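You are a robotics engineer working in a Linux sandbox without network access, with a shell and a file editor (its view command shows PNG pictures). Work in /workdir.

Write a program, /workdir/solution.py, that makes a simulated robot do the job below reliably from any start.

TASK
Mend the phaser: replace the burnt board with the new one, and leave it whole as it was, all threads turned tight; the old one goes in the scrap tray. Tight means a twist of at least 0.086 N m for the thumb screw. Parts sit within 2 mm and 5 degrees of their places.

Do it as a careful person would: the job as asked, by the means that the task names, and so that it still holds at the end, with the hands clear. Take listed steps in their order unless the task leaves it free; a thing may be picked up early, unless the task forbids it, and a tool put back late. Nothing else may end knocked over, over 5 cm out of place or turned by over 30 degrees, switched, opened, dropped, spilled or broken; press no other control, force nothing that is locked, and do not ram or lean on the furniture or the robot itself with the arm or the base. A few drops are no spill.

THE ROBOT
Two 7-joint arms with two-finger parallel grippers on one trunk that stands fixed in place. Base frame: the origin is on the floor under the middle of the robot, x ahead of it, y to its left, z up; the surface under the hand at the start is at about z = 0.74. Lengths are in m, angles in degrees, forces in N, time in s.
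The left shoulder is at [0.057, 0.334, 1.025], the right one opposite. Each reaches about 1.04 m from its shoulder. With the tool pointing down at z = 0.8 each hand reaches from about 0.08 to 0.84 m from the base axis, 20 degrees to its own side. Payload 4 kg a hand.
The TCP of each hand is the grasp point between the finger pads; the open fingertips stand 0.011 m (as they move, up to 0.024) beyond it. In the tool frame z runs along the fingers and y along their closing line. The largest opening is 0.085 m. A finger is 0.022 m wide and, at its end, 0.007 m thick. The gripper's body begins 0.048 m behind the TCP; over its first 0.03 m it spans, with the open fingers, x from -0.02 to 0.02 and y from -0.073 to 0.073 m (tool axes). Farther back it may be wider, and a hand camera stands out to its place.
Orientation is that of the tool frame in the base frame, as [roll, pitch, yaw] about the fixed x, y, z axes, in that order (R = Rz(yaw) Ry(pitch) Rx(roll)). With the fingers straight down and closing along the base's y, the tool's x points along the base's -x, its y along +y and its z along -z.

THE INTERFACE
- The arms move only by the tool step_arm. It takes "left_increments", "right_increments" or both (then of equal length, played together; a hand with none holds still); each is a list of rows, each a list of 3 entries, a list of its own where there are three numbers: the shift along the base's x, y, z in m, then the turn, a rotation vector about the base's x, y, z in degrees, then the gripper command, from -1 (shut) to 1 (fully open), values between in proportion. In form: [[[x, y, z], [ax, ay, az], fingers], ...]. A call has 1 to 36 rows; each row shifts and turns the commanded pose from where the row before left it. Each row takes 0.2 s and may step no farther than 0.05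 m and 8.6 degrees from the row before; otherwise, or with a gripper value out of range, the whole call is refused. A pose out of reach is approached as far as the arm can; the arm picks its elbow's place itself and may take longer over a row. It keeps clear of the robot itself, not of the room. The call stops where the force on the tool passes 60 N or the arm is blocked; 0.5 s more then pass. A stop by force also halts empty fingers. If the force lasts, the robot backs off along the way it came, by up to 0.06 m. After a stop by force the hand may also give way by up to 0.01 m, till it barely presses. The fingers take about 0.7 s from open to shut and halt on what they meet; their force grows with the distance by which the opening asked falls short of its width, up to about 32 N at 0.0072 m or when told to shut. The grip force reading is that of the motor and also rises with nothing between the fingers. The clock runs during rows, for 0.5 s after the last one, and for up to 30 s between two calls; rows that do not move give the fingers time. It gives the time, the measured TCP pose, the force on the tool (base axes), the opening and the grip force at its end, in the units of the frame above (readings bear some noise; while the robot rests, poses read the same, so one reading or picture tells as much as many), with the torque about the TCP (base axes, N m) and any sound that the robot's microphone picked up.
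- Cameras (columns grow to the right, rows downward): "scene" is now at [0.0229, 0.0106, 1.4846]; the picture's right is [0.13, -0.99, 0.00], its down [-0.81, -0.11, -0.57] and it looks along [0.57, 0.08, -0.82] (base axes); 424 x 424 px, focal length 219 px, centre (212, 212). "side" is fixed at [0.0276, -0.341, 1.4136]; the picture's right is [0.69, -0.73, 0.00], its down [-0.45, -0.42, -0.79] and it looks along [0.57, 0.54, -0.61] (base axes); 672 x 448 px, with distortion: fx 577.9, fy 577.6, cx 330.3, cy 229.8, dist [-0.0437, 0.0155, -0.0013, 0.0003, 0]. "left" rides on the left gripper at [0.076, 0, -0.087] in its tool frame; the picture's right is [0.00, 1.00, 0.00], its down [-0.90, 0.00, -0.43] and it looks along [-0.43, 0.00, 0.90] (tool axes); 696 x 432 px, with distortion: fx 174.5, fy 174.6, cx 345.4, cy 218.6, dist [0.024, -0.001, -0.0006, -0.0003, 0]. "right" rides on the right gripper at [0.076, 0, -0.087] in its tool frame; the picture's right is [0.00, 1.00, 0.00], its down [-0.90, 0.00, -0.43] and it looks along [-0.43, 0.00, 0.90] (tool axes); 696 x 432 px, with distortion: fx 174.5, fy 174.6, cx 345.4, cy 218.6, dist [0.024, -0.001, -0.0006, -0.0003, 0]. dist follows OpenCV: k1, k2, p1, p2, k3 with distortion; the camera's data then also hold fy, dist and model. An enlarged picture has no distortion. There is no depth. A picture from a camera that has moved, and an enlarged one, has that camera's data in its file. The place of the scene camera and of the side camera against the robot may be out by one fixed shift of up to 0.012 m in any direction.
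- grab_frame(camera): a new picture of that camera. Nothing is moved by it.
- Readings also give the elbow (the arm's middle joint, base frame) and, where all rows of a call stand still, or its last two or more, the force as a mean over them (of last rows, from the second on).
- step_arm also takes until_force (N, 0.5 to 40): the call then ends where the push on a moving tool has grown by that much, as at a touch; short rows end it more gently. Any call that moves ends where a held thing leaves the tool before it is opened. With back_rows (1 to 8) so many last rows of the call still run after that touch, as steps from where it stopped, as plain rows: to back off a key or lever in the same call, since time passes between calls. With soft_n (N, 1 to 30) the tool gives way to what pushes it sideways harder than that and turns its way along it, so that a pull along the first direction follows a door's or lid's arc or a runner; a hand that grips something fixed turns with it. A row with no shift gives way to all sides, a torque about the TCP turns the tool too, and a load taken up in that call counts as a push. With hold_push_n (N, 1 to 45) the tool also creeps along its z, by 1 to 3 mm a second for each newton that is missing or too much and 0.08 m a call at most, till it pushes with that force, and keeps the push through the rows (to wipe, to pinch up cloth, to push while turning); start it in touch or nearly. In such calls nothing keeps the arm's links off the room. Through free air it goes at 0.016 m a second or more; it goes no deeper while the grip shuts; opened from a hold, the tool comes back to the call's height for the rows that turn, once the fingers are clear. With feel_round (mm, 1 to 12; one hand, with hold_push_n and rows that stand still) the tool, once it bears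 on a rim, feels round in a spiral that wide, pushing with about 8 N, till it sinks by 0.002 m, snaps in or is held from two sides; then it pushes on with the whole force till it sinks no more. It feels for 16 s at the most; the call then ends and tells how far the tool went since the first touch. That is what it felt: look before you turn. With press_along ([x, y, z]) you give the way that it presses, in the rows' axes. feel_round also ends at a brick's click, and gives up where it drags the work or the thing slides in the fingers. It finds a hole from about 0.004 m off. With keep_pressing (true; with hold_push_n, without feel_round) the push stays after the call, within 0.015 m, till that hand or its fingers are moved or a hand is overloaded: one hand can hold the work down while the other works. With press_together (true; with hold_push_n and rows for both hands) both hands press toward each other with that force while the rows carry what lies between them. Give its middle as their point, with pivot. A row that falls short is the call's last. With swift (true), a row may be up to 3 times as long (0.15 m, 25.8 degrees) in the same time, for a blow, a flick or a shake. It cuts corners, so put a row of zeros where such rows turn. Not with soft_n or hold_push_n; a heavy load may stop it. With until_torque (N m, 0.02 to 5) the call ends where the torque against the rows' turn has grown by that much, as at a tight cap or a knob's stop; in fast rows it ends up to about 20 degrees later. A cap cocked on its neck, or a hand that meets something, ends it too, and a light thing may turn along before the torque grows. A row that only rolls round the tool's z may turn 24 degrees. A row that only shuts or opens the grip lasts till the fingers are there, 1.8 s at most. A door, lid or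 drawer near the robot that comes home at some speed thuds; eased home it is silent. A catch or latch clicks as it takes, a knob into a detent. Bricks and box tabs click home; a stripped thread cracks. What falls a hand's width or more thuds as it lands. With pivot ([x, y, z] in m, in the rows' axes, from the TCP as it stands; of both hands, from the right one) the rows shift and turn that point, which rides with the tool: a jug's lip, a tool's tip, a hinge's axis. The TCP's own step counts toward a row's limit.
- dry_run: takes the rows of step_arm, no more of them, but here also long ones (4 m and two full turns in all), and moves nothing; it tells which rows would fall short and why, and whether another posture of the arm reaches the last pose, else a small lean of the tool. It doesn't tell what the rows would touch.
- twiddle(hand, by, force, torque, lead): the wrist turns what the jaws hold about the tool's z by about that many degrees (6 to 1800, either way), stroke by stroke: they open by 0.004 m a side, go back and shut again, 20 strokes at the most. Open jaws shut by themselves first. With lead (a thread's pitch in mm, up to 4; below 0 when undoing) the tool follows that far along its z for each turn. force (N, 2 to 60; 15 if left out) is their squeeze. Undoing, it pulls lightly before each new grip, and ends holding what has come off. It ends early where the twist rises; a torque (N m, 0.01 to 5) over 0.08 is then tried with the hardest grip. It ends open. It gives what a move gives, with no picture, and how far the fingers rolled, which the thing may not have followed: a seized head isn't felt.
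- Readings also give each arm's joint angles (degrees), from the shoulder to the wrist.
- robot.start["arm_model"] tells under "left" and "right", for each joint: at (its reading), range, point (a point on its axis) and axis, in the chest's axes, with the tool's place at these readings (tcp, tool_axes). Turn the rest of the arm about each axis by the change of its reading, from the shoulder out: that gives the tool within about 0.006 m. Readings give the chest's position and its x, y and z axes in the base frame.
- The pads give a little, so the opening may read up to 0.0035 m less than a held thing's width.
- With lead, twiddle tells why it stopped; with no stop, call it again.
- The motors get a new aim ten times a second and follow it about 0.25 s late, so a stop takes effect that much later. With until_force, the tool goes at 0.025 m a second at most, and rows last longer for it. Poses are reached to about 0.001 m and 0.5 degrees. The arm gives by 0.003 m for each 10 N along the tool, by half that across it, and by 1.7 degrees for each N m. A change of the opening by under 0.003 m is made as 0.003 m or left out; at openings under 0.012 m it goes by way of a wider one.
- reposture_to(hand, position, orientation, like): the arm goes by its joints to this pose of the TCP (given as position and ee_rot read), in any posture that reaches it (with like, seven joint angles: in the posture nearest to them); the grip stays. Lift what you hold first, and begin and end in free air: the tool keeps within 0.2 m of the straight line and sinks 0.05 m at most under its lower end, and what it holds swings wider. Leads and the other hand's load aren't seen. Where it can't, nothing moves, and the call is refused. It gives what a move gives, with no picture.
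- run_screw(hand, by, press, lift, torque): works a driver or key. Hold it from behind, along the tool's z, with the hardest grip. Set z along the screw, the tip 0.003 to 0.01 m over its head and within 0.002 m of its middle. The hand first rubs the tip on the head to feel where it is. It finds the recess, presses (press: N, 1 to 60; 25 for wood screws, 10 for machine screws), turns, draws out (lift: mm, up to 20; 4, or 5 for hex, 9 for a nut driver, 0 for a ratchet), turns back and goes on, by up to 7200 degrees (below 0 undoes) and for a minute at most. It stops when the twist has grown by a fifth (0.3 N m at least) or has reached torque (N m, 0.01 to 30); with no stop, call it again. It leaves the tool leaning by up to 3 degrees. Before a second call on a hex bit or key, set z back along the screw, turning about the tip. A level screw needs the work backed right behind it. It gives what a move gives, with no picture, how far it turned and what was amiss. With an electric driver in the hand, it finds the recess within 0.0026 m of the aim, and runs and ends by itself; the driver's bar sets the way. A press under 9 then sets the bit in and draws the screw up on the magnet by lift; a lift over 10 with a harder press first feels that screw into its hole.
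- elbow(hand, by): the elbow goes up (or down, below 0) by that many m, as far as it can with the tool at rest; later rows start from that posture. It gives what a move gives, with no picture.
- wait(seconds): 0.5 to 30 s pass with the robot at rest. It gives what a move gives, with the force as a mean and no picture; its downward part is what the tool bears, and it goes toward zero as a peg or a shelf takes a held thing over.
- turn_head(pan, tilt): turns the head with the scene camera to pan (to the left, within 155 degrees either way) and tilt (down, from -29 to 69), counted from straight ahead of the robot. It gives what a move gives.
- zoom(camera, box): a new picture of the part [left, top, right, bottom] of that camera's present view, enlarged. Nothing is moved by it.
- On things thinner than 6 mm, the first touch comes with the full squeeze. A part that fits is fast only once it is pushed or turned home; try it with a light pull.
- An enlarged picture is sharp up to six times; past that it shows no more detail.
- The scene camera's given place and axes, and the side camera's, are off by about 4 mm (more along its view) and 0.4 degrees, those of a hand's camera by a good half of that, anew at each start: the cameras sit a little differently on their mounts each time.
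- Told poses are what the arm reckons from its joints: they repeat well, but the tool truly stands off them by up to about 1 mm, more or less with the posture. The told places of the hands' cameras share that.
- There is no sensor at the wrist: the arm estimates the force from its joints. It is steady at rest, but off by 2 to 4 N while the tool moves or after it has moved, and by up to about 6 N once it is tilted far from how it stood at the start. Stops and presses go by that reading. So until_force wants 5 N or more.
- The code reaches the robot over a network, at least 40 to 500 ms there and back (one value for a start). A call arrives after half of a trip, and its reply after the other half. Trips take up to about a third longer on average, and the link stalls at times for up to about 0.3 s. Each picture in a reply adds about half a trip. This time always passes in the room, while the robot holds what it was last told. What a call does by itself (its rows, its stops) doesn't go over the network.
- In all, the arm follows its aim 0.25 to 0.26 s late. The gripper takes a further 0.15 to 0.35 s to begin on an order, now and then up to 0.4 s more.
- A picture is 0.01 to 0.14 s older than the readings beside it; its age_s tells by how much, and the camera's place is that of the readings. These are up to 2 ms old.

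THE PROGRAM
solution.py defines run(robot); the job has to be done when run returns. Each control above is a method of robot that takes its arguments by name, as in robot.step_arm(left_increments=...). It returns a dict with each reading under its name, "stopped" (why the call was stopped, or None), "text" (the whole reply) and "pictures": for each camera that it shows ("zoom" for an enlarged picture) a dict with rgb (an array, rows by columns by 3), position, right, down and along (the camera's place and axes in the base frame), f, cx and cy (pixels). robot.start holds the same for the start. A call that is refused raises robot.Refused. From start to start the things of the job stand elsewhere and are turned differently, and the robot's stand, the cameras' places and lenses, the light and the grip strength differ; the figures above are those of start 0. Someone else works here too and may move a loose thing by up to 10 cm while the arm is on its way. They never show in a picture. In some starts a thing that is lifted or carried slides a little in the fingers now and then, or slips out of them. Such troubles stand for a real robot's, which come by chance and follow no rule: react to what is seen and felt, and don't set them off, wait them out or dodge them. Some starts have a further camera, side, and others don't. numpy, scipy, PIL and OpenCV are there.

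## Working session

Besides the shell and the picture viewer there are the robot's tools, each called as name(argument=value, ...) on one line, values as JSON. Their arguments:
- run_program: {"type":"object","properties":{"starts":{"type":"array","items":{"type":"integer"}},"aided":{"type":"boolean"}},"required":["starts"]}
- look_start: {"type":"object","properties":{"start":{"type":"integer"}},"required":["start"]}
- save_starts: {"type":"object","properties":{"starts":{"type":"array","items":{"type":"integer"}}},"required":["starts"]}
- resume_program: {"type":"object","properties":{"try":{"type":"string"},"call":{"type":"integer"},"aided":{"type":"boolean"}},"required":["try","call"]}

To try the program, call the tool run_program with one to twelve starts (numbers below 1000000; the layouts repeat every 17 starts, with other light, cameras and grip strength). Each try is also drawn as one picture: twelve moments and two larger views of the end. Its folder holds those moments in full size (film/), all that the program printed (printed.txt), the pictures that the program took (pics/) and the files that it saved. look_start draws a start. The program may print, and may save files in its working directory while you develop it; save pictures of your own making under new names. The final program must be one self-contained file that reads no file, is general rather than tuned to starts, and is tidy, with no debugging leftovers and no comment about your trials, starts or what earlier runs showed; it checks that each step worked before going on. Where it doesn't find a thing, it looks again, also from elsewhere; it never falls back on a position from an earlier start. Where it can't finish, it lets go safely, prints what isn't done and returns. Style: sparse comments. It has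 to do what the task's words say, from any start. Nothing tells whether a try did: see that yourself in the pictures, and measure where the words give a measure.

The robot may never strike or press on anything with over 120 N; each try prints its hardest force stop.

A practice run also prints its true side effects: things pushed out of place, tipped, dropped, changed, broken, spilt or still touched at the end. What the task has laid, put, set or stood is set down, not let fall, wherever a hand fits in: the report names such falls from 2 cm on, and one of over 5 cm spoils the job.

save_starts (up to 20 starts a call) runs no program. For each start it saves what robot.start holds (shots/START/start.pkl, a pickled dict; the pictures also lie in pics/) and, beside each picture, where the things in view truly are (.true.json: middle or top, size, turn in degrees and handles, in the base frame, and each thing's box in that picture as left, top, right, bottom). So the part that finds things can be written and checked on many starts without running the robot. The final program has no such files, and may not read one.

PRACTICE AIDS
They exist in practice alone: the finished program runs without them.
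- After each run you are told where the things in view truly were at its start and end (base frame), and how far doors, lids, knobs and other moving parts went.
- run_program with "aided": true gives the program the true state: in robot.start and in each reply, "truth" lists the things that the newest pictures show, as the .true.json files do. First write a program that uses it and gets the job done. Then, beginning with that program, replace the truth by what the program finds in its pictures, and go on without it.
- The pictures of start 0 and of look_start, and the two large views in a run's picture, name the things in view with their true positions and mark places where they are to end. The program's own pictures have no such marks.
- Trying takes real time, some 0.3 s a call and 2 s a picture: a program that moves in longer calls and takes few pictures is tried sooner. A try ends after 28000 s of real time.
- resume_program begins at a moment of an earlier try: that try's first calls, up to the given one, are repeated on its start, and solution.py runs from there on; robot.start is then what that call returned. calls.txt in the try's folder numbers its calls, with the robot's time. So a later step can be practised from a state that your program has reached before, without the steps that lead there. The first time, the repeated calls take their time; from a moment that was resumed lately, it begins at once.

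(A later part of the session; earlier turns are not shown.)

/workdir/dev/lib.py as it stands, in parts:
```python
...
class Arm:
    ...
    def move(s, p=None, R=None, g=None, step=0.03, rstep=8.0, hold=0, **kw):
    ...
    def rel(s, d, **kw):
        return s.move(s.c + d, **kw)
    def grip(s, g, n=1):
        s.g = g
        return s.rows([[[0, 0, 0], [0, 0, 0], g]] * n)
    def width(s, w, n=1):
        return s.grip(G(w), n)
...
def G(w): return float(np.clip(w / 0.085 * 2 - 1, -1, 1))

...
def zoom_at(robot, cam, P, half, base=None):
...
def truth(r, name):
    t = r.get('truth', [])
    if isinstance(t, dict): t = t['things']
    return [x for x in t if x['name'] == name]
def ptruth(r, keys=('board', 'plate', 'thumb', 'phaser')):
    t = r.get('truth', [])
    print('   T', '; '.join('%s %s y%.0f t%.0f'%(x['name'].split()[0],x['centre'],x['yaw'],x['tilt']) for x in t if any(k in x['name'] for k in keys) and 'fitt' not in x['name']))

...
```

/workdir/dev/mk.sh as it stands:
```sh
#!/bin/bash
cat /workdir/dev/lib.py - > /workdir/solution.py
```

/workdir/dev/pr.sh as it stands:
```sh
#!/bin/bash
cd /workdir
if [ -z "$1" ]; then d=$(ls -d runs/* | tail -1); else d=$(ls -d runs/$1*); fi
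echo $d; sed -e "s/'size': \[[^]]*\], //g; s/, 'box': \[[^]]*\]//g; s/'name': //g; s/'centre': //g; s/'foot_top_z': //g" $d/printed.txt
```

```bash
cd /workdir; dev/pr.sh | cut -c1-260
```

```text
runs/017_start0
tw 0.09 t 565.1 p [0.5504, -0.0114, 0.838] rot [-180.0, -0.1, 29.9] F [-1.2, -2.2, -1.9] M [0.33, -0.06, 0.07] w 0.0252 gf 0.0 J [29, 48, -7, 72, 6, 60, -7]
     | fingers rolled: 2.0
     | strokes: 2
     | stopped: the twist at the wrist rose to the torque asked for
  Y 15.0 [0.55, -0.012, 0.813]
tw 0.11 t 577.4 p [0.5492, -0.0122, 0.838] rot [-179.9, -0.2, 25.9] F [-1.1, -1.3, -1.5] M [0.08, -0.11, -0.01] w 0.0252 gf 0.0 J [30, 48, -6, 73, 5, 59, -10]
     | fingers rolled: 2.0
     | strokes: 2
     | stopped: the twist at the wrist rose to the torque asked for
  Y 11.0 [0.55, -0.013, 0.813]
tw 0.13 t 590.2 p [0.5498, -0.0119, 0.8383] rot [-179.8, -0.3, 21.7] F [-1.2, -2.4, -1.9] M [0.31, -0.13, 0.09] w 0.0252 gf 0.0 J [30, 48, -5, 73, 4, 59, -14]
     | fingers rolled: 2.0
     | strokes: 2
     | stopped: the twist at the wrist rose to the torque asked for
  Y 7.0 [0.55, -0.012, 0.813]
tw 0.16 t 603.2 p [0.5509, -0.012, 0.8376] rot [-179.9, 0.1, 16.2] F [-4.1, -1.5, -2.2] M [0.19, -0.66, 0.06] w 0.0252 gf 0.1 J [31, 48, -4, 72, 3, 60, -19]
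     | fingers rolled: 2.0
     | strokes: 2
     | stopped: the twist at the wrist rose to the torque asked for
  Y 2.0 [0.55, -0.013, 0.813]
tw 0.20 t 615.8 p [0.5491, -0.0121, 0.8378] rot [-179.9, 0.1, 9.0] F [-0.7, 0.6, -1.2] M [-0.14, 0.07, 0.02] w 0.0252 gf 0.1 J [32, 48, -2, 72, 1, 60, -25]
     | fingers rolled: 2.0
     | strokes: 2
     | stopped: the twist at the wrist rose to the torque asked for
  Y -3.0 [0.55, -0.013, 0.813]
tw 0.25 t 630.6 p [0.5514, -0.0122, 0.8367] rot [179.9, 0.1, -26.7] F [-1.0, -0.9, -0.7] M [0.09, -0.1, 0.17] w 0.0252 gf 0.0 J [36, 48, 7, 72, -6, 60, -55]
     | fingers rolled: 29.0
     | strokes: 2
     | stopped: the twist at the wrist rose to the torque asked for
  Y -7.0 [0.55, -0.012, 0.813]
tw 0.30 t 640.4 p [0.549, -0.0126, 0.8383] rot [-179.8, 0.1, -116.9] F [0.1, -2.3, -1.9] M [0.37, -0.01, 0.04] w 0.0252 gf 0.0 J [48, 50, 30, 74, -25, 63, -133]
     | fingers rolled: 90.0
     | strokes: 2
  Y -10.0 [0.549, -0.013, 0.813]
tw 0.40 t 655.9 p [0.5493, -0.012, 0.8385] rot [179.7, 0.0, -146.2] F [-1.0, -2.5, -1.4] M [0.51, -0.22, -0.02] w 0.0252 gf 0.0 J [51, 51, 36, 74, -31, 65, -158]
     | fingers rolled: 90.0
     | strokes: 2
  Y -12.0 [0.55, -0.012, 0.813]
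tw 0.50 t 678.9 p [0.5503, -0.0113, 0.8369] rot [179.7, 0.0, -115.9] F [-1.0, -2.0, -2.0] M [0.19, -0.2, 0.09] w 0.0252 gf 0.0 J [47, 50, 29, 73, -25, 63, -132]
     | fingers rolled: 90.0
     | strokes: 2
  Y -13.0 [0.55, -0.013, 0.813]
```

```bash
cd /workdir; dev/mk.sh <<'E'
def run(robot):
    L=Arm(robot,'left'); R=Arm(robot,'right')
    N=np.array(truth(robot.start,'new board')[0]['centre']); ny=truth(robot.start,'new board')[0]['yaw']
    P=np.array(truth(robot.start,'back plate')[0]['centre'])
    L.move([0.36,0.36,1.05]); R.move([0.36,-0.36,1.05])
    robot.turn_head(pan=0,tilt=55)
    robot.grab_frame(camera='scene'); robot.zoom(camera='scene',box=[112,130,312,330])
    robot.grab_frame(camera='left'); robot.grab_frame(camera='right')
    def st(tag):
        r=robot.grab_frame(camera='left'); t=truth(r,'new board')
        if not t: print(tag,'not seen',L.w); return None
        t=t[0]
        print(tag,L.last['clock'],'rel',((np.array(t['centre'])-L.p)*1000).round(0).tolist(),'z',t['centre'][2],t['yaw'],t['tilt'],L.w,L.last['stopped'] or '',L.last.get('heard',''))
        return t
    L.move([N[0],N[1],0.88],g=G(0.03)); t=st('above'); N=np.array(t['centre'])
    zoom_at(robot,'left',N,0.045)
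    L.move([N[0],N[1],0.83]); t=st('above'); N=np.array(t['centre'])
    L.move([N[0],N[1],0.776],step=0.015); L.grip(-1); st('grip')
    for k in range(2):
        for tgt in ([N[0],N[1],0.80],[N[0],N[1],0.87],[0.4,0.1,0.87],[0.4,0.2,0.87]):
            L.move(tgt); st('go')
            if L.w<0.01: break
        if L.w<0.01: break
        zoom_at(robot,'left',L.p-[0,0,0.025],0.035)
        N=np.array([0.38,0.15,0]); L.move([0.38,0.15,0.79]); st('low'); L.rel([0,0,-0.025],step=0.003,until_force=6); L.width(0.03); L.grip(-1)
    L.width(0.04); L.rel([0,0,0.1]); st('end')
    ptruth(robot.grab_frame(camera='scene'),('block','tray','phaser'))
E
```

```text
(no output)
```

run_program(starts=[1,2,3,4,5,6,7,8,9,10,11,12], aided=true)

```text
start 1: the program ran to its end; ended at 50 s after 50 calls; force stops 0; side effects: none; picture: runs/018_start1/film.png
truly, at the start (base frame, m): back plate middle [0.65, -0.06, 0.813], turned -90.0 degrees; new board middle [0.7, 0.105, 0.752], turned -19.0 degrees; thumb screw middle [0.65, -0.007, 0.813], turned -90.0 degrees; thumb screw middle [0.65, -0.112, 0.813], turned -90.0 degrees; scrap top [0.712, -0.243, 0.744], turned -90.0 degrees; screw block middle [0.605, -0.23, 0.749], turned -90.0 degrees; pole piece middle [0.632, -0.346, 0.759], turned -90.0 degrees; pole piece middle [0.632, -0.378, 0.759], turned -90.0 degrees; pole piece middle [0.632, -0.41, 0.759], turned -90.0 degrees; pole piece middle [0.668, -0.346, 0.759], turned -90.0 degrees; pole piece middle [0.668, -0.378, 0.759], turned -90.0 degrees; phaser pedal middle [0.65, -0.06, 0.783], turned -90.0 degrees; pole piece middle [0.632, -0.442, 0.759], turned -90.0 degrees; pole block middle [0.65, -0.394, 0.748], turned -90.0 degrees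; pole piece middle [0.668, -0.41, 0.759], turned -90.0 degrees; bone top nut middle [0.615, 0.351, 0.753], turned 0.0 degrees
truly, at the end (base frame, m): back plate middle [0.65, -0.06, 0.813], turned -90.0 degrees; new board middle [0.38, 0.15, 0.752], turned -22.0 degrees; thumb screw middle [0.65, -0.007, 0.813], turned -90.0 degrees; thumb screw middle [0.65, -0.112, 0.813], turned -90.0 degrees; scrap top [0.712, -0.243, 0.744], turned -90.0 degrees; bone top nut middle [0.615, 0.351, 0.753], turned 0.0 degrees; bush nut middle [0.595, 0.399, 0.752], turned -39.0 degrees; phaser pedal middle [0.65, -0.06, 0.783], turned -90.0 degrees; bush washer middle [0.633, 0.399, 0.757], turned -90.0 degrees; bush nut middle [0.595, 0.441, 0.752], turned -56.0 degrees; fittings board middle [0.615, 0.435, 0.748], turned -90.0 degrees; pole piece middle [0.632, -0.346, 0.759], turned -90.0 degrees; pole piece middle [0.632, -0.378, 0.759], turned -90.0 degrees; pole piece middle [0.632, -0.41, 0.759], turned -90.0 degrees; bush washer middle [0.633, 0.441, 0.757], turned -90.0 degrees; pole piece middle [0.632, -0.442, 0.759], turned -90.0 degrees
above 11.3 rel [0.0, 0.0, -127.0] z 0.752 -19.0 0 0.0299  
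above 13.3 rel [-0.0, -0.0, -78.0] z 0.752 -19.0 0 0.0299  
grip 16.4 rel [-0.0, 0.0, -24.0] z 0.752 -19.0 0 0.018  
go 17.7 rel [0.0, 0.0, -24.0] z 0.777 -19.0 0 0.018  
go 20.1 rel [0.0, 0.0, -24.0] z 0.847 -19.0 0 0.018  
go 24.0 rel [0.0, 1.0, -23.0] z 0.847 -22.0 0 0.0176  
go 25.8 rel [0.0, 0.0, -24.0] z 0.846 -22.0 0 0.0176  
low 28.2 rel [0.0, -0.0, -24.0] z 0.766 -22.0 0 0.0176  
go 34.3 rel [0.0, 0.0, -24.0] z 0.776 -22.0 0 0.0176  
go 36.1 rel [0.0, 0.0, -24.0] z 0.846 -22.0 0 0.0176  
go 37.5 rel [-0.0, 0.0, -24.0] z 0.846 -22.0 0 0.0176  
go 39.3 rel [0.0, -0.0, -24.0] z 0.846 -22.0 0 0.0176  
low 41.7 rel [-0.0, -0.0, -24.0] z 0.766 -22.0 0 0.0176  
end 49.6 rel [0.0, 0.0, -124.0] z 0.752 -22.0 0 0.0405  
   T phaser [0.65, -0.06, 0.783] y-90 t0

start 2: the program ran to its end; ended at 47 s after 50 calls; force stops 0; side effects: none; picture: runs/018_start2/film.png
truly, at the start (base frame, m): back plate middle [0.55, -0.06, 0.813], turned -90.0 degrees; new board middle [0.309, 0.004, 0.752], turned -45.0 degrees; thumb screw middle [0.55, -0.007, 0.813], turned -90.0 degrees; thumb screw middle [0.55, -0.112, 0.813], turned -90.0 degrees; scrap top [0.612, -0.243, 0.744], turned -90.0 degrees; screw block middle [0.505, -0.23, 0.749], turned -90.0 degrees; pole piece middle [0.532, -0.346, 0.759], turned -90.0 degrees; pole piece middle [0.568, -0.346, 0.759], turned -90.0 degrees; pole piece middle [0.532, -0.378, 0.759], turned -90.0 degrees; pole piece middle [0.568, -0.378, 0.759], turned -90.0 degrees; pole piece middle [0.532, -0.41, 0.759], turned -90.0 degrees; pole block middle [0.55, -0.394, 0.748], turned -90.0 degrees; scrap tray middle [0.612, -0.243, 0.751], turned -90.0 degrees; pole piece middle [0.568, -0.41, 0.759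], turned -90.0 degrees; pole piece middle [0.532, -0.442, 0.759], turned -90.0 degrees; phaser pedal middle [0.55, -0.06, 0.783], turned -90.0 degrees
truly, at the end (base frame, m): back plate middle [0.55, -0.06, 0.813], turned -90.0 degrees; new board middle [0.38, 0.149, 0.752], turned -45.0 degrees; thumb screw middle [0.55, -0.007, 0.813], turned -90.0 degrees; thumb screw middle [0.55, -0.112, 0.813], turned -90.0 degrees; scrap top [0.612, -0.243, 0.744], turned -90.0 degrees; bone top nut middle [0.515, 0.351, 0.753], turned 0.0 degrees; phaser pedal middle [0.55, -0.06, 0.783], turned -90.0 degrees; bush nut middle [0.495, 0.399, 0.752], turned -39.0 degrees; bush washer middle [0.533, 0.399, 0.757], turned -90.0 degrees; bush nut middle [0.495, 0.441, 0.752], turned -56.0 degrees; pole piece middle [0.532, -0.346, 0.759], turned -90.0 degrees; pole piece middle [0.532, -0.378, 0.759], turned -90.0 degrees; pole piece middle [0.532, -0.41, 0.759], turned -90.0 degrees; fittings board middle [0.515, 0.435, 0.748], turned -90.0 degrees; pole piece middle [0.532, -0.442, 0.759], turned -90.0 degrees; bush washer middle [0.533, 0.441, 0.757], turned -90.0 degrees
above 10.8 rel [0.0, 1.0, -127.0] z 0.752 -45.0 0 0.0295  
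above 12.8 rel [0.0, 0.0, -78.0] z 0.752 -45.0 0 0.0295  
grip 16.0 rel [0.0, -0.0, -24.0] z 0.752 -45.0 0 0.0181  
go 17.2 rel [-0.0, -0.0, -25.0] z 0.776 -45.0 0 0.0181  
go 18.8 rel [0.0, -1.0, -24.0] z 0.846 -45.0 0 0.0181  
go 20.8 rel [1.0, 1.0, -24.0] z 0.846 -45.0 0 0.0181  
go 22.6 rel [1.0, -0.0, -24.0] z 0.846 -45.0 0 0.0181  
low 25.0 rel [0.0, 0.0, -25.0] z 0.765 -45.0 0 0.0181  
go 31.1 rel [0.0, -0.0, -25.0] z 0.776 -45.0 0 0.0181  
go 32.8 rel [0.0, 0.0, -25.0] z 0.846 -45.0 0 0.0181  
go 34.4 rel [1.0, -0.0, -24.0] z 0.846 -45.0 0 0.0181  
go 36.1 rel [0.0, -0.0, -24.0] z 0.846 -45.0 0 0.0181  
low 38.5 rel [0.0, -1.0, -24.0] z 0.766 -45.0 0 0.0181  
end 46.7 rel [0.0, -0.0, -125.0] z 0.752 -45.0 0 0.0405  
   T phaser [0.55, -0.06, 0.783] y-90 t0

start 3: the program ran to its end; ended at 25 s after 26 calls; force stops 0; side effects: none; picture: runs/018_start3/film.png
truly, at the start (base frame, m): back plate middle [0.6, -0.01, 0.813], turned -90.0 degrees; new board middle [0.663, 0.225, 0.752], turned -143.0 degrees; thumb screw middle [0.6, 0.043, 0.813], turned -90.0 degrees; thumb screw middle [0.6, -0.062, 0.813], turned -90.0 degrees; scrap top [0.662, -0.193, 0.744], turned -90.0 degrees; screw block middle [0.555, -0.18, 0.749], turned -90.0 degrees; phaser pedal middle [0.6, -0.01, 0.783], turned -90.0 degrees; pole piece middle [0.582, -0.296, 0.759], turned -90.0 degrees; pole piece middle [0.582, -0.328, 0.759], turned -90.0 degrees; pole piece middle [0.618, -0.296, 0.759], turned -90.0 degrees; pole piece middle [0.582, -0.36, 0.759], turned -90.0 degrees; pole piece middle [0.618, -0.328, 0.759], turned -90.0 degrees; scrap tray middle [0.662, -0.193, 0.751], turned -90.0 degrees; pole block middle [0.6, -0.344, 0.748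], turned -90.0 degrees; pole piece middle [0.618, -0.36, 0.759], turned -90.0 degrees; pole piece middle [0.582, -0.392, 0.759], turned -90.0 degrees
truly, at the end (base frame, m): back plate middle [0.6, -0.01, 0.813], turned -90.0 degrees; new board middle [0.562, 0.163, 0.752], turned -175.0 degrees; thumb screw middle [0.6, 0.043, 0.813], turned -90.0 degrees; thumb screw middle [0.6, -0.062, 0.813], turned -90.0 degrees; scrap top [0.662, -0.193, 0.744], turned -90.0 degrees; phaser pedal middle [0.6, -0.01, 0.783], turned -90.0 degrees; bone top nut middle [0.565, 0.401, 0.753], turned 0.0 degrees; pole piece middle [0.582, -0.36, 0.759], turned -90.0 degrees; pole piece middle [0.582, -0.328, 0.759], turned -90.0 degrees; pole piece middle [0.582, -0.392, 0.759], turned -90.0 degrees; bush nut middle [0.545, 0.449, 0.752], turned -39.0 degrees; pole piece middle [0.582, -0.296, 0.759], turned -90.0 degrees; bush washer middle [0.583, 0.449, 0.757], turned -90.0 degrees; pole block middle [0.6, -0.344, 0.748], turned -90.0 degrees; pole piece middle [0.618, -0.36, 0.759], turned -90.0 degrees; pole piece middle [0.618, -0.328, 0.759], turned -90.0 degrees
above 11.2 rel [-0.0, 0.0, -128.0] z 0.752 -143.0 0 0.03  
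above 13.1 rel [-0.0, 1.0, -78.0] z 0.752 -143.0 0 0.03  
grip 16.3 rel [-0.0, 0.0, -24.0] z 0.752 -143.0 0 0.018  
go 17.4 rel [-0.0, -0.0, -24.0] z 0.776 -143.0 0 0.018  
go 19.1 rel [-0.0, 0.0, -24.0] z 0.846 -143.0 0 0.018  
go 21.1 rel [51.0, 11.0, -119.0] z 0.752 -175.0 0 0.0 stopped in row 6 (left hand): the held thing left the tool; the commanded pose is now the measured one thud
end 24.3 rel [52.0, 11.0, -220.0] z 0.752 -175.0 0 0.04  
   T phaser [0.6, -0.01, 0.783] y-90 t0; pole [0.6, -0.344, 0.748] y-90 t0

start 4: the program ran to its end; ended at 26 s after 26 calls; force stops 0; side effects: none; picture: runs/018_start4/film.png
truly, at the start (base frame, m): back plate middle [0.7, -0.06, 0.813], turned -90.0 degrees; new board middle [0.589, 0.098, 0.752], turned 140.0 degrees; thumb screw middle [0.7, -0.007, 0.813], turned -90.0 degrees; thumb screw middle [0.7, -0.112, 0.813], turned -90.0 degrees; scrap top [0.762, -0.243, 0.744], turned -90.0 degrees; screw block middle [0.655, -0.23, 0.749], turned -90.0 degrees; pole piece middle [0.682, -0.346, 0.759], turned -90.0 degrees; pole piece middle [0.682, -0.378, 0.759], turned -90.0 degrees; pole piece middle [0.682, -0.41, 0.759], turned -90.0 degrees; pole piece middle [0.718, -0.346, 0.759], turned -90.0 degrees; pole piece middle [0.718, -0.378, 0.759], turned -90.0 degrees; pole piece middle [0.682, -0.442, 0.759], turned -90.0 degrees; pole block middle [0.7, -0.394, 0.748], turned -90.0 degrees; pole piece middle [0.718, -0.41, 0.759], turned -90.0 degrees; phaser pedal middle [0.7, -0.06, 0.783], turned -90.0 degrees; pole piece middle [0.718, -0.442, 0.759], turned -90.0 degrees
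truly, at the end (base frame, m): back plate middle [0.7, -0.06, 0.813], turned -90.0 degrees; new board middle [0.552, 0.096, 0.752], turned 130.0 degrees; thumb screw middle [0.7, -0.007, 0.813], turned -90.0 degrees; thumb screw middle [0.7, -0.112, 0.813], turned -90.0 degrees; scrap top [0.762, -0.243, 0.744], turned -90.0 degrees; phaser pedal middle [0.7, -0.06, 0.783], turned -90.0 degrees; bone top nut middle [0.665, 0.351, 0.753], turned 0.0 degrees; bush nut middle [0.645, 0.399, 0.752], turned -39.0 degrees; bush washer middle [0.683, 0.399, 0.757], turned -90.0 degrees; screw block middle [0.655, -0.23, 0.749], turned -90.0 degrees; bush nut middle [0.645, 0.441, 0.752], turned -56.0 degrees; pole piece middle [0.682, -0.346, 0.759], turned -90.0 degrees; pole piece middle [0.682, -0.378, 0.759], turned -90.0 degrees; pole piece middle [0.682, -0.41, 0.759], turned -90.0 degrees; fittings board middle [0.665, 0.435, 0.748], turned -90.0 degrees; pole piece middle [0.682, -0.442, 0.759], turned -90.0 degrees
above 11.1 rel [-0.0, 0.0, -128.0] z 0.752 140.0 0 0.0301  
above 13.0 rel [0.0, 1.0, -78.0] z 0.752 140.0 0 0.0301  
grip 16.4 rel [0.0, 1.0, -24.0] z 0.752 140.0 0 0.018  
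go 18.3 rel [1.0, 0.0, -25.0] z 0.774 140.0 0 0.018  
go 19.9 rel [1.0, -1.0, -25.0] z 0.845 140.0 0 0.018  
go 21.6 rel [51.0, -4.0, -118.0] z 0.752 130.0 0 0.0 stopped in row 4 (left hand): the held thing left the tool; the commanded pose is now the measured one thud
end 25.6 rel [52.0, -3.0, -219.0] z 0.752 130.0 0 0.04  
   T phaser [0.7, -0.06, 0.783] y-90 t0; screw [0.655, -0.23, 0.749] y-90 t0

start 5: the program ran to its end; ended at 49 s after 50 calls; force stops 0; side effects: none; picture: runs/018_start5/film.png
truly, at the start (base frame, m): back plate middle [0.55, -0.01, 0.813], turned -90.0 degrees; new board middle [0.44, 0.178, 0.752], turned -11.0 degrees; thumb screw middle [0.55, 0.043, 0.813], turned -90.0 degrees; thumb screw middle [0.55, -0.062, 0.813], turned -90.0 degrees; scrap top [0.612, -0.193, 0.744], turned -90.0 degrees; screw block middle [0.505, -0.18, 0.749], turned -90.0 degrees; phaser pedal middle [0.55, -0.01, 0.783], turned -90.0 degrees; pole piece middle [0.532, -0.296, 0.759], turned -90.0 degrees; pole piece middle [0.568, -0.296, 0.759], turned -90.0 degrees; pole piece middle [0.532, -0.328, 0.759], turned -90.0 degrees; scrap tray middle [0.612, -0.193, 0.751], turned -90.0 degrees; pole piece middle [0.568, -0.328, 0.759], turned -90.0 degrees; pole piece middle [0.532, -0.36, 0.759], turned -90.0 degrees; pole block middle [0.55, -0.344, 0.748], turned -90.0 degrees; pole piece middle [0.568, -0.36, 0.759], turned -90.0 degrees; pole piece middle [0.532, -0.392, 0.759], turned -90.0 degrees
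truly, at the end (base frame, m): back plate middle [0.55, -0.01, 0.813], turned -90.0 degrees; new board middle [0.38, 0.15, 0.752], turned -11.0 degrees; thumb screw middle [0.55, 0.043, 0.813], turned -90.0 degrees; thumb screw middle [0.55, -0.062, 0.813], turned -90.0 degrees; scrap top [0.612, -0.193, 0.744], turned -90.0 degrees; phaser pedal middle [0.55, -0.01, 0.783], turned -90.0 degrees; bone top nut middle [0.515, 0.401, 0.753], turned 0.0 degrees; pole piece middle [0.532, -0.36, 0.759], turned -90.0 degrees; pole piece middle [0.532, -0.392, 0.759], turned -90.0 degrees; pole piece middle [0.532, -0.328, 0.759], turned -90.0 degrees; bush nut middle [0.495, 0.449, 0.752], turned -39.0 degrees; pole piece middle [0.532, -0.296, 0.759], turned -90.0 degrees; bush washer middle [0.533, 0.449, 0.757], turned -90.0 degrees; pole piece middle [0.568, -0.36, 0.759], turned -90.0 degrees; pole block middle [0.55, -0.344, 0.748], turned -90.0 degrees; pole piece middle [0.568, -0.392, 0.759], turned -90.0 degrees
above 11.0 rel [0.0, 0.0, -127.0] z 0.752 -11.0 0 0.0297  
above 13.2 rel [0.0, 0.0, -78.0] z 0.752 -11.0 0 0.0297  
grip 16.4 rel [0.0, 0.0, -23.0] z 0.752 -11.0 0 0.0178  
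go 17.7 rel [1.0, -0.0, -24.0] z 0.776 -11.0 0 0.0178  
go 19.4 rel [0.0, -1.0, -24.0] z 0.846 -11.0 0 0.0178  
go 21.1 rel [0.0, 0.0, -24.0] z 0.846 -11.0 0 0.0178  
go 23.0 rel [1.0, -1.0, -24.0] z 0.846 -11.0 0 0.0178  
low 25.8 rel [1.0, -1.0, -24.0] z 0.765 -11.0 0 0.0178  
go 32.1 rel [0.0, 0.0, -24.0] z 0.776 -11.0 0 0.0178  
go 33.8 rel [1.0, -0.0, -24.0] z 0.846 -11.0 0 0.0178  
go 35.2 rel [1.0, -1.0, -24.0] z 0.846 -11.0 0 0.0178  
go 37.1 rel [1.0, -0.0, -24.0] z 0.846 -11.0 0 0.0178  
low 39.8 rel [1.0, 0.0, -24.0] z 0.766 -11.0 0 0.0178  
end 48.2 rel [-0.0, -0.0, -123.0] z 0.752 -11.0 0 0.0403  
   T phaser [0.55, -0.01, 0.783] y-90 t0; pole [0.55, -0.344, 0.748] y-90 t0

start 6: the program ran to its end; ended at 45 s after 50 calls; force stops 0; side effects: none; picture: runs/018_start6/film.png
truly, at the start (base frame, m): back plate middle [0.65, 0.04, 0.813], turned -90.0 degrees; new board middle [0.488, 0.09, 0.752], turned 104.0 degrees; thumb screw middle [0.65, 0.093, 0.813], turned -90.0 degrees; thumb screw middle [0.65, -0.013, 0.813], turned -90.0 degrees; scrap top [0.712, -0.143, 0.744], turned -90.0 degrees; pole piece middle [0.632, -0.246, 0.759], turned -90.0 degrees; screw block middle [0.605, -0.13, 0.749], turned -90.0 degrees; pole piece middle [0.632, -0.278, 0.759], turned -90.0 degrees; pole piece middle [0.632, -0.31, 0.759], turned -90.0 degrees; pole piece middle [0.668, -0.246, 0.759], turned -90.0 degrees; pole piece middle [0.668, -0.278, 0.759], turned -90.0 degrees; pole piece middle [0.632, -0.342, 0.759], turned -90.0 degrees; pole block middle [0.65, -0.294, 0.748], turned -90.0 degrees; pole piece middle [0.668, -0.31, 0.759], turned -90.0 degrees; pole piece middle [0.668, -0.342, 0.759], turned -90.0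 degrees; scrap tray middle [0.712, -0.143, 0.751], turned -90.0 degrees
truly, at the end (base frame, m): back plate middle [0.65, 0.04, 0.813], turned -90.0 degrees; new board middle [0.38, 0.15, 0.752], turned 104.0 degrees; thumb screw middle [0.65, 0.093, 0.813], turned -90.0 degrees; thumb screw middle [0.65, -0.013, 0.813], turned -90.0 degrees; scrap top [0.712, -0.143, 0.744], turned -90.0 degrees; phaser pedal middle [0.65, 0.04, 0.783], turned -90.0 degrees; screw block middle [0.605, -0.13, 0.749], turned -90.0 degrees; pole piece middle [0.632, -0.342, 0.759], turned -90.0 degrees; pole piece middle [0.632, -0.31, 0.759], turned -90.0 degrees; bone top nut middle [0.615, 0.451, 0.753], turned 0.0 degrees; pole piece middle [0.632, -0.278, 0.759], turned -90.0 degrees; pole piece middle [0.632, -0.246, 0.759], turned -90.0 degrees; pole piece middle [0.668, -0.342, 0.759], turned -90.0 degrees; pole block middle [0.65, -0.294, 0.748], turned -90.0 degrees; pole piece middle [0.668, -0.31, 0.759], turned -90.0 degrees; bush nut middle [0.595, 0.499, 0.752], turned -39.0 degrees
above 10.7 rel [-1.0, 1.0, -128.0] z 0.752 104.0 0 0.03  
above 12.5 rel [0.0, 0.0, -78.0] z 0.752 104.0 0 0.03  
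grip 15.5 rel [-0.0, 0.0, -24.0] z 0.752 104.0 0 0.0178  
go 16.6 rel [1.0, -0.0, -25.0] z 0.776 104.0 0 0.0178  
go 18.1 rel [-0.0, 0.0, -24.0] z 0.846 104.0 0 0.0178  
go 19.6 rel [0.0, 1.0, -25.0] z 0.846 104.0 0 0.0178  
go 21.4 rel [0.0, 0.0, -24.0] z 0.846 104.0 0 0.0178  
low 23.8 rel [0.0, -0.0, -24.0] z 0.766 104.0 0 0.0178  
go 29.4 rel [-0.0, 0.0, -25.0] z 0.775 104.0 0 0.0178  
go 30.9 rel [1.0, -1.0, -25.0] z 0.845 104.0 0 0.0178  
go 32.2 rel [0.0, 0.0, -24.0] z 0.845 104.0 0 0.0178  
go 34.0 rel [1.0, -0.0, -25.0] z 0.845 104.0 0 0.0178  
low 36.4 rel [0.0, 0.0, -25.0] z 0.765 104.0 0 0.0178  
end 44.3 rel [-0.0, 0.0, -125.0] z 0.752 104.0 0 0.0403  
   T phaser [0.65, 0.04, 0.783] y-90 t0; screw [0.605, -0.13, 0.749] y-90 t0; pole [0.65, -0.294, 0.748] y-90 t0

start 7: the program ran to its end; ended at 54 s after 50 calls; force stops 0; side effects: none; picture: runs/018_start7/film.png
truly, at the start (base frame, m): back plate middle [0.55, -0.01, 0.813], turned -90.0 degrees; new board middle [0.391, 0.035, 0.752], turned 162.0 degrees; thumb screw middle [0.55, 0.043, 0.813], turned -90.0 degrees; thumb screw middle [0.55, -0.062, 0.813], turned -90.0 degrees; scrap top [0.612, -0.193, 0.744], turned -90.0 degrees; pole piece middle [0.532, -0.296, 0.759], turned -90.0 degrees; pole piece middle [0.532, -0.328, 0.759], turned -90.0 degrees; pole piece middle [0.568, -0.296, 0.759], turned -90.0 degrees; screw block middle [0.505, -0.18, 0.749], turned -90.0 degrees; pole piece middle [0.568, -0.328, 0.759], turned -90.0 degrees; pole piece middle [0.532, -0.36, 0.759], turned -90.0 degrees; pole piece middle [0.568, -0.36, 0.759], turned -90.0 degrees; pole block middle [0.55, -0.344, 0.748], turned -90.0 degrees; pole piece middle [0.532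, -0.392, 0.759], turned -90.0 degrees; pole piece middle [0.568, -0.392, 0.759], turned -90.0 degrees; scrap tray middle [0.612, -0.193, 0.751], turned -90.0 degrees
truly, at the end (base frame, m): back plate middle [0.55, -0.01, 0.813], turned -90.0 degrees; new board middle [0.38, 0.15, 0.752], turned 162.0 degrees; thumb screw middle [0.55, 0.043, 0.813], turned -90.0 degrees; thumb screw middle [0.55, -0.062, 0.813], turned -90.0 degrees; scrap top [0.612, -0.193, 0.744], turned -90.0 degrees; phaser pedal middle [0.55, -0.01, 0.783], turned -90.0 degrees; bone top nut middle [0.515, 0.401, 0.753], turned 0.0 degrees; pole piece middle [0.532, -0.36, 0.759], turned -90.0 degrees; pole piece middle [0.532, -0.392, 0.759], turned -90.0 degrees; pole piece middle [0.532, -0.328, 0.759], turned -90.0 degrees; bush nut middle [0.495, 0.449, 0.752], turned -39.0 degrees; pole piece middle [0.532, -0.296, 0.759], turned -90.0 degrees; bush washer middle [0.533, 0.449, 0.757], turned -90.0 degrees; pole piece middle [0.568, -0.36, 0.759], turned -90.0 degrees; pole block middle [0.55, -0.344, 0.748], turned -90.0 degrees; pole piece middle [0.568, -0.392, 0.759], turned -90.0 degrees
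above 11.9 rel [0.0, 0.0, -128.0] z 0.752 162.0 0 0.03  
above 14.5 rel [0.0, 1.0, -78.0] z 0.752 162.0 0 0.03  
grip 18.2 rel [0.0, 0.0, -24.0] z 0.752 162.0 0 0.018  
go 19.7 rel [0.0, 1.0, -24.0] z 0.776 162.0 0 0.018  
go 21.6 rel [1.0, -0.0, -24.0] z 0.846 162.0 0 0.018  
go 23.7 rel [0.0, 1.0, -25.0] z 0.845 162.0 0 0.018  
go 25.8 rel [0.0, -0.0, -24.0] z 0.846 162.0 0 0.018  
low 29.0 rel [1.0, 0.0, -23.0] z 0.766 162.0 0 0.018  
go 35.5 rel [0.0, -0.0, -24.0] z 0.776 162.0 0 0.018  
go 37.4 rel [1.0, 0.0, -24.0] z 0.846 162.0 0 0.018  
go 39.1 rel [0.0, -0.0, -24.0] z 0.845 162.0 0 0.018  
go 41.3 rel [0.0, -0.0, -24.0] z 0.846 162.0 0 0.018  
low 44.3 rel [-1.0, 0.0, -23.0] z 0.766 162.0 0 0.018  
end 53.1 rel [0.0, -0.0, -124.0] z 0.752 162.0 0 0.0403  
   T phaser [0.55, -0.01, 0.783] y-90 t0; pole [0.55, -0.344, 0.748] y-90 t0

start 8: the program ran to its end; ended at 43 s after 50 calls; force stops 0; side effects: none; picture: runs/018_start8/film.png
truly, at the start (base frame, m): back plate middle [0.55, -0.11, 0.813], turned -90.0 degrees; new board middle [0.425, -0.056, 0.752], turned 94.0 degrees; thumb screw middle [0.55, -0.057, 0.813], turned -90.0 degrees; thumb screw middle [0.55, -0.162, 0.813], turned -90.0 degrees; scrap top [0.612, -0.293, 0.744], turned -90.0 degrees; screw block middle [0.505, -0.28, 0.749], turned -90.0 degrees; pole piece middle [0.532, -0.396, 0.759], turned -90.0 degrees; pole piece middle [0.568, -0.396, 0.759], turned -90.0 degrees; pole piece middle [0.532, -0.428, 0.759], turned -90.0 degrees; phaser pedal middle [0.55, -0.11, 0.783], turned -90.0 degrees; pole piece middle [0.568, -0.428, 0.759], turned -90.0 degrees; scrap tray middle [0.612, -0.293, 0.751], turned -90.0 degrees; pole piece middle [0.532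, -0.46, 0.759], turned -90.0 degrees; pole block middle [0.55, -0.444, 0.748], turned -90.0 degrees; pole piece middle [0.568, -0.46, 0.759], turned -90.0 degrees; pole piece middle [0.532, -0.492, 0.759], turned -90.0 degrees
truly, at the end (base frame, m): back plate middle [0.55, -0.11, 0.813], turned -90.0 degrees; new board middle [0.381, 0.15, 0.752], turned 94.0 degrees; thumb screw middle [0.55, -0.057, 0.813], turned -90.0 degrees; thumb screw middle [0.55, -0.162, 0.813], turned -90.0 degrees; scrap top [0.612, -0.293, 0.744], turned -90.0 degrees; bone top nut middle [0.515, 0.301, 0.753], turned 0.0 degrees; bush nut middle [0.495, 0.349, 0.752], turned -39.0 degrees; bush washer middle [0.533, 0.349, 0.757], turned -90.0 degrees; bush nut middle [0.495, 0.391, 0.752], turned -56.0 degrees; fittings board middle [0.515, 0.385, 0.748], turned -90.0 degrees; bush washer middle [0.533, 0.391, 0.757], turned -90.0 degrees; phaser pedal middle [0.55, -0.11, 0.783], turned -90.0 degrees; bush nut middle [0.495, 0.433, 0.752], turned -73.0 degrees; pole piece middle [0.532, -0.396, 0.759], turned -90.0 degrees; screw block middle [0.505, -0.28, 0.749], turned -90.0 degrees; bush washer middle [0.533, 0.433, 0.757], turned -90.0 degrees
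above 12.2 rel [0.0, 1.0, -128.0] z 0.752 94.0 0 0.0295  
above 13.6 rel [0.0, 0.0, -78.0] z 0.752 94.0 0 0.0295  
grip 16.5 rel [0.0, 0.0, -24.0] z 0.752 94.0 0 0.018  
go 17.4 rel [-0.0, -0.0, -24.0] z 0.776 94.0 0 0.018  
go 18.7 rel [-0.0, -1.0, -24.0] z 0.846 94.0 0 0.018  
go 20.6 rel [1.0, 1.0, -24.0] z 0.846 94.0 0 0.018  
go 22.1 rel [1.0, 1.0, -24.0] z 0.846 94.0 0 0.018  
low 23.9 rel [0.0, 0.0, -24.0] z 0.765 94.0 0 0.018  
go 29.4 rel [1.0, -0.0, -25.0] z 0.775 94.0 0 0.018  
go 30.7 rel [1.0, 1.0, -25.0] z 0.846 94.0 0 0.018  
go 31.8 rel [1.0, 0.0, -25.0] z 0.845 94.0 0 0.018  
go 33.4 rel [0.0, 1.0, -25.0] z 0.845 94.0 0 0.018  
low 35.1 rel [-0.0, 0.0, -25.0] z 0.765 94.0 0 0.018  
end 42.5 rel [1.0, 1.0, -125.0] z 0.752 94.0 0 0.0404  
   T phaser [0.55, -0.11, 0.783] y-90 t0; screw [0.505, -0.28, 0.749] y-90 t0

start 9: the program ran to its end; ended at 31 s after 37 calls; force stops 0; side effects: fp board on the floor; picture: runs/018_start9/film.png
truly, at the start (base frame, m): back plate middle [0.7, -0.11, 0.813], turned -90.0 degrees; new board middle [0.602, 0.044, 0.752], turned 147.0 degrees; thumb screw middle [0.7, -0.057, 0.813], turned -90.0 degrees; thumb screw middle [0.7, -0.162, 0.813], turned -90.0 degrees; scrap top [0.762, -0.293, 0.744], turned -90.0 degrees; screw block middle [0.655, -0.28, 0.749], turned -90.0 degrees; pole piece middle [0.682, -0.396, 0.759], turned -90.0 degrees; pole piece middle [0.682, -0.428, 0.759], turned -90.0 degrees; pole piece middle [0.682, -0.46, 0.759], turned -90.0 degrees; pole piece middle [0.718, -0.396, 0.759], turned -90.0 degrees; pole piece middle [0.718, -0.428, 0.759], turned -90.0 degrees; pole piece middle [0.682, -0.492, 0.759], turned -90.0 degrees; pole block middle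 [0.7, -0.444, 0.748], turned -90.0 degrees; phaser pedal middle [0.7, -0.11, 0.783], turned -90.0 degrees; bone top nut middle [0.665, 0.301, 0.753], turned 0.0 degrees; pole piece middle [0.718, -0.46, 0.759], turned -90.0 degrees
truly, at the end (base frame, m): back plate middle [0.7, -0.11, 0.813], turned -90.0 degrees; new board middle [0.32, 0.232, 0.012], turned -16.0 degrees; thumb screw middle [0.7, -0.057, 0.813], turned -90.0 degrees; thumb screw middle [0.7, -0.162, 0.813], turned -90.0 degrees; scrap top [0.762, -0.293, 0.744], turned -90.0 degrees; bone top nut middle [0.665, 0.301, 0.753], turned 0.0 degrees; bush nut middle [0.645, 0.349, 0.752], turned -39.0 degrees; bush nut middle [0.645, 0.391, 0.752], turned -56.0 degrees; bush washer middle [0.683, 0.349, 0.757], turned -90.0 degrees; fittings board middle [0.665, 0.385, 0.748], turned -90.0 degrees; ukulele neck middle [0.56, 0.498, 0.767], turned -90.0 degrees; neck stand middle [0.56, 0.482, 0.748], turned -90.0 degrees; bush washer middle [0.683, 0.391, 0.757], turned -90.0 degrees; bush nut middle [0.645, 0.433, 0.752], turned -73.0 degrees; screw block middle [0.655, -0.28, 0.749], turned -90.0 degrees; phaser pedal middle [0.7, -0.11, 0.783], turned -90.0 degrees
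above 10.4 rel [1.0, 0.0, -128.0] z 0.752 147.0 0 0.0304  
above 11.8 rel [-0.0, 0.0, -78.0] z 0.752 147.0 0 0.0304  
grip 14.9 rel [-0.0, -1.0, -24.0] z 0.752 147.0 0 0.0181  
go 15.8 rel [0.0, -1.0, -24.0] z 0.776 147.0 0 0.0181  
go 17.1 rel [-0.0, -2.0, -24.0] z 0.846 147.0 0 0.0181  
go 19.1 rel [1.0, -1.0, -24.0] z 0.846 147.0 0 0.0181  
go 20.6 rel [0.0, -1.0, -24.0] z 0.846 147.0 0 0.0181  
low 22.3 rel [-1.0, -0.0, -24.0] z 0.766 147.0 0 0.0181  
go 27.7 rel [17.0, -5.0, -746.0] z 0.054 -91.0 106 0.0 stopped in row 1 (left hand): the held thing left the tool; the commanded pose is now the measured one 
end 30.7 rel [-60.0, 82.0, -888.0] z 0.012 -16.0 180 0.0401  
   T screw [0.655, -0.28, 0.749] y-90 t0; phaser [0.7, -0.11, 0.783] y-90 t0

start 10: the program ran to its end; ended at 18 s after 22 calls; force stops 0; side effects: none; picture: runs/018_start10/film.png
truly, at the start (base frame, m): back plate middle [0.7, -0.06, 0.813], turned -90.0 degrees; new board middle [0.716, 0.142, 0.752], turned -166.0 degrees; thumb screw middle [0.7, -0.007, 0.813], turned -90.0 degrees; thumb screw middle [0.7, -0.112, 0.813], turned -90.0 degrees; scrap top [0.762, -0.243, 0.744], turned -90.0 degrees; bone top nut middle [0.665, 0.351, 0.753], turned 0.0 degrees; screw block middle [0.655, -0.23, 0.749], turned -90.0 degrees; bush nut middle [0.645, 0.399, 0.752], turned -39.0 degrees
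truly, at the end (base frame, m): back plate middle [0.7, -0.06, 0.813], turned -90.0 degrees; new board middle [0.666, 0.179, 0.752], turned -168.0 degrees; thumb screw middle [0.7, -0.007, 0.813], turned -90.0 degrees; thumb screw middle [0.7, -0.112, 0.813], turned -90.0 degrees; scrap top [0.762, -0.243, 0.744], turned -90.0 degrees; phaser pedal middle [0.7, -0.06, 0.783], turned -90.0 degrees; bone top nut middle [0.665, 0.351, 0.753], turned 0.0 degrees; leaflet middle [0.933, -0.047, 0.873], turned -90.0 degrees; bush washer middle [0.683, 0.399, 0.757], turned -90.0 degrees; bush nut middle [0.645, 0.399, 0.752], turned -39.0 degrees; bush washer middle [0.683, 0.441, 0.757], turned -90.0 degrees; fittings board middle [0.665, 0.435, 0.748], turned -90.0 degrees; bush nut middle [0.645, 0.441, 0.752], turned -56.0 degrees; bush washer middle [0.683, 0.483, 0.757], turned -90.0 degrees; bush nut middle [0.645, 0.483, 0.752], turned -73.0 degrees; screw block middle [0.655, -0.23, 0.749], turned -90.0 degrees
above 10.0 rel [0.0, -1.0, -128.0] z 0.752 -166.0 0 0.0299  
above 11.3 rel [0.0, -1.0, -78.0] z 0.752 -166.0 0 0.0299  
grip 14.0 rel [-50.0, 37.0, -24.0] z 0.752 -168.0 0 0.0  
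go 15.0 rel [-50.0, 37.0, -49.0] z 0.752 -168.0 0 0.0  
end 17.9 rel [-50.0, 37.0, -148.0] z 0.752 -168.0 0 0.04  
   T phaser [0.7, -0.06, 0.783] y-90 t0; screw [0.655, -0.23, 0.749] y-90 t0

start 11: the program ran to its end; ended at 44 s after 50 calls; force stops 0; side effects: none; picture: runs/018_start11/film.png
truly, at the start (base frame, m): back plate middle [0.55, -0.06, 0.813], turned -90.0 degrees; new board middle [0.363, 0.048, 0.752], turned -108.0 degrees; thumb screw middle [0.55, -0.007, 0.813], turned -90.0 degrees; thumb screw middle [0.55, -0.112, 0.813], turned -90.0 degrees; scrap top [0.612, -0.243, 0.744], turned -90.0 degrees; phaser pedal middle [0.55, -0.06, 0.783], turned -90.0 degrees; bone top nut middle [0.515, 0.351, 0.753], turned 0.0 degrees; bush washer middle [0.533, 0.399, 0.757], turned -90.0 degrees; bush nut middle [0.495, 0.399, 0.752], turned -39.0 degrees; screw block middle [0.505, -0.23, 0.749], turned -90.0 degrees; bush washer middle [0.533, 0.441, 0.757], turned -90.0 degrees; pole piece middle [0.532, -0.346, 0.759], turned -90.0 degrees; bush nut middle [0.495, 0.441, 0.752], turned -56.0 degrees; fittings board middle [0.515, 0.435, 0.748], turned -90.0 degrees; pole piece middle [0.532, -0.378, 0.759], turned -90.0 degrees; pole piece middle [0.568, -0.346, 0.759], turned -90.0 degrees
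truly, at the end (base frame, m): back plate middle [0.55, -0.06, 0.813], turned -90.0 degrees; new board middle [0.381, 0.15, 0.752], turned -108.0 degrees; thumb screw middle [0.55, -0.007, 0.813], turned -90.0 degrees; thumb screw middle [0.55, -0.112, 0.813], turned -90.0 degrees; scrap top [0.612, -0.243, 0.744], turned -90.0 degrees; bone top nut middle [0.515, 0.351, 0.753], turned 0.0 degrees; phaser pedal middle [0.55, -0.06, 0.783], turned -90.0 degrees; bush nut middle [0.495, 0.399, 0.752], turned -39.0 degrees; bush washer middle [0.533, 0.399, 0.757], turned -90.0 degrees; bush nut middle [0.495, 0.441, 0.752], turned -56.0 degrees; pole piece middle [0.532, -0.346, 0.759], turned -90.0 degrees; pole piece middle [0.532, -0.378, 0.759], turned -90.0 degrees; pole piece middle [0.532, -0.41, 0.759], turned -90.0 degrees; fittings board middle [0.515, 0.435, 0.748], turned -90.0 degrees; pole piece middle [0.532, -0.442, 0.759], turned -90.0 degrees; bush washer middle [0.533, 0.441, 0.757], turned -90.0 degrees
above 10.9 rel [-1.0, -0.0, -128.0] z 0.752 -108.0 0 0.0304  
above 12.6 rel [0.0, 1.0, -78.0] z 0.752 -108.0 0 0.0304  
grip 15.7 rel [0.0, 0.0, -24.0] z 0.752 -108.0 0 0.0176  
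go 16.8 rel [-0.0, 1.0, -24.0] z 0.776 -108.0 0 0.0176  
go 18.4 rel [-0.0, 0.0, -25.0] z 0.846 -108.0 0 0.0176  
go 19.9 rel [0.0, 1.0, -24.0] z 0.846 -108.0 0 0.0176  
go 21.6 rel [0.0, 1.0, -25.0] z 0.846 -108.0 0 0.0176  
low 23.7 rel [0.0, 1.0, -24.0] z 0.766 -108.0 0 0.0176  
go 29.4 rel [0.0, 0.0, -24.0] z 0.776 -108.0 0 0.0176  
go 30.9 rel [0.0, 1.0, -25.0] z 0.845 -108.0 0 0.0176  
go 32.2 rel [0.0, -0.0, -24.0] z 0.845 -108.0 0 0.0176  
go 33.8 rel [0.0, -0.0, -24.0] z 0.845 -108.0 0 0.0176  
low 36.3 rel [0.0, 1.0, -24.0] z 0.766 -108.0 0 0.0176  
end 43.9 rel [1.0, 0.0, -124.0] z 0.752 -108.0 0 0.0404  
   T phaser [0.55, -0.06, 0.783] y-90 t0

start 12: the program ran to its end; ended at 46 s after 50 calls; force stops 0; side effects: none; picture: runs/018_start12/film.png
truly, at the start (base frame, m): back plate middle [0.6, -0.06, 0.813], turned -90.0 degrees; new board middle [0.681, 0.182, 0.752], turned 56.0 degrees; thumb screw middle [0.6, -0.007, 0.813], turned -90.0 degrees; thumb screw middle [0.6, -0.112, 0.813], turned -90.0 degrees; scrap top [0.662, -0.243, 0.744], turned -90.0 degrees; screw block middle [0.555, -0.23, 0.749], turned -90.0 degrees; pole piece middle [0.582, -0.346, 0.759], turned -90.0 degrees; pole piece middle [0.582, -0.378, 0.759], turned -90.0 degrees; pole piece middle [0.618, -0.346, 0.759], turned -90.0 degrees; pole piece middle [0.582, -0.41, 0.759], turned -90.0 degrees; pole piece middle [0.618, -0.378, 0.759], turned -90.0 degrees; pole block middle [0.6, -0.394, 0.748], turned -90.0 degrees; phaser pedal middle [0.6, -0.06, 0.783], turned -90.0 degrees; bone top nut middle [0.565, 0.351, 0.753], turned 0.0 degrees; pole piece middle [0.582, -0.442, 0.759], turned -90.0 degrees; pole piece middle [0.618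, -0.41, 0.759], turned -90.0 degrees
truly, at the end (base frame, m): back plate middle [0.6, -0.06, 0.813], turned -90.0 degrees; new board middle [0.379, 0.149, 0.752], turned 57.0 degrees; thumb screw middle [0.6, -0.007, 0.813], turned -90.0 degrees; thumb screw middle [0.6, -0.112, 0.813], turned -90.0 degrees; scrap top [0.662, -0.243, 0.744], turned -90.0 degrees; bone top nut middle [0.565, 0.351, 0.753], turned 0.0 degrees; phaser pedal middle [0.6, -0.06, 0.783], turned -90.0 degrees; bush nut middle [0.545, 0.399, 0.752], turned -39.0 degrees; bush washer middle [0.583, 0.399, 0.757], turned -90.0 degrees; bush nut middle [0.545, 0.441, 0.752], turned -56.0 degrees; pole piece middle [0.582, -0.346, 0.759], turned -90.0 degrees; fittings board middle [0.565, 0.435, 0.748], turned -90.0 degrees; pole piece middle [0.582, -0.378, 0.759], turned -90.0 degrees; pole piece middle [0.582, -0.41, 0.759], turned -90.0 degrees; pole piece middle [0.582, -0.442, 0.759], turned -90.0 degrees; bush washer middle [0.583, 0.441, 0.757], turned -90.0 degrees
above 11.3 rel [0.0, -0.0, -129.0] z 0.752 56.0 0 0.0304  
above 13.0 rel [-0.0, 0.0, -79.0] z 0.752 56.0 0 0.0304  
grip 16.6 rel [-0.0, 0.0, -25.0] z 0.752 56.0 0 0.0176  
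go 17.7 rel [0.0, -0.0, -24.0] z 0.775 56.0 0 0.0176  
go 19.2 rel [-0.0, -0.0, -25.0] z 0.845 56.0 0 0.0176  
go 22.1 rel [-0.0, -1.0, -25.0] z 0.845 56.0 0 0.0176  
go 23.7 rel [-0.0, -0.0, -25.0] z 0.845 56.0 0 0.0176  
low 25.9 rel [-1.0, 0.0, -24.0] z 0.765 56.0 0 0.0176  
go 31.4 rel [-0.0, -0.0, -25.0] z 0.775 57.0 0 0.0176  
go 32.8 rel [-1.0, -0.0, -25.0] z 0.845 57.0 0 0.0176  
go 34.1 rel [-0.0, -0.0, -25.0] z 0.845 57.0 0 0.0176  
go 35.8 rel [-1.0, 0.0, -25.0] z 0.845 57.0 0 0.0176  
low 38.1 rel [-0.0, -0.0, -25.0] z 0.765 57.0 0 0.0176  
end 45.9 rel [-1.0, -0.0, -125.0] z 0.752 57.0 0 0.0403  
   T phaser [0.6, -0.06, 0.783] y-90 t0
```

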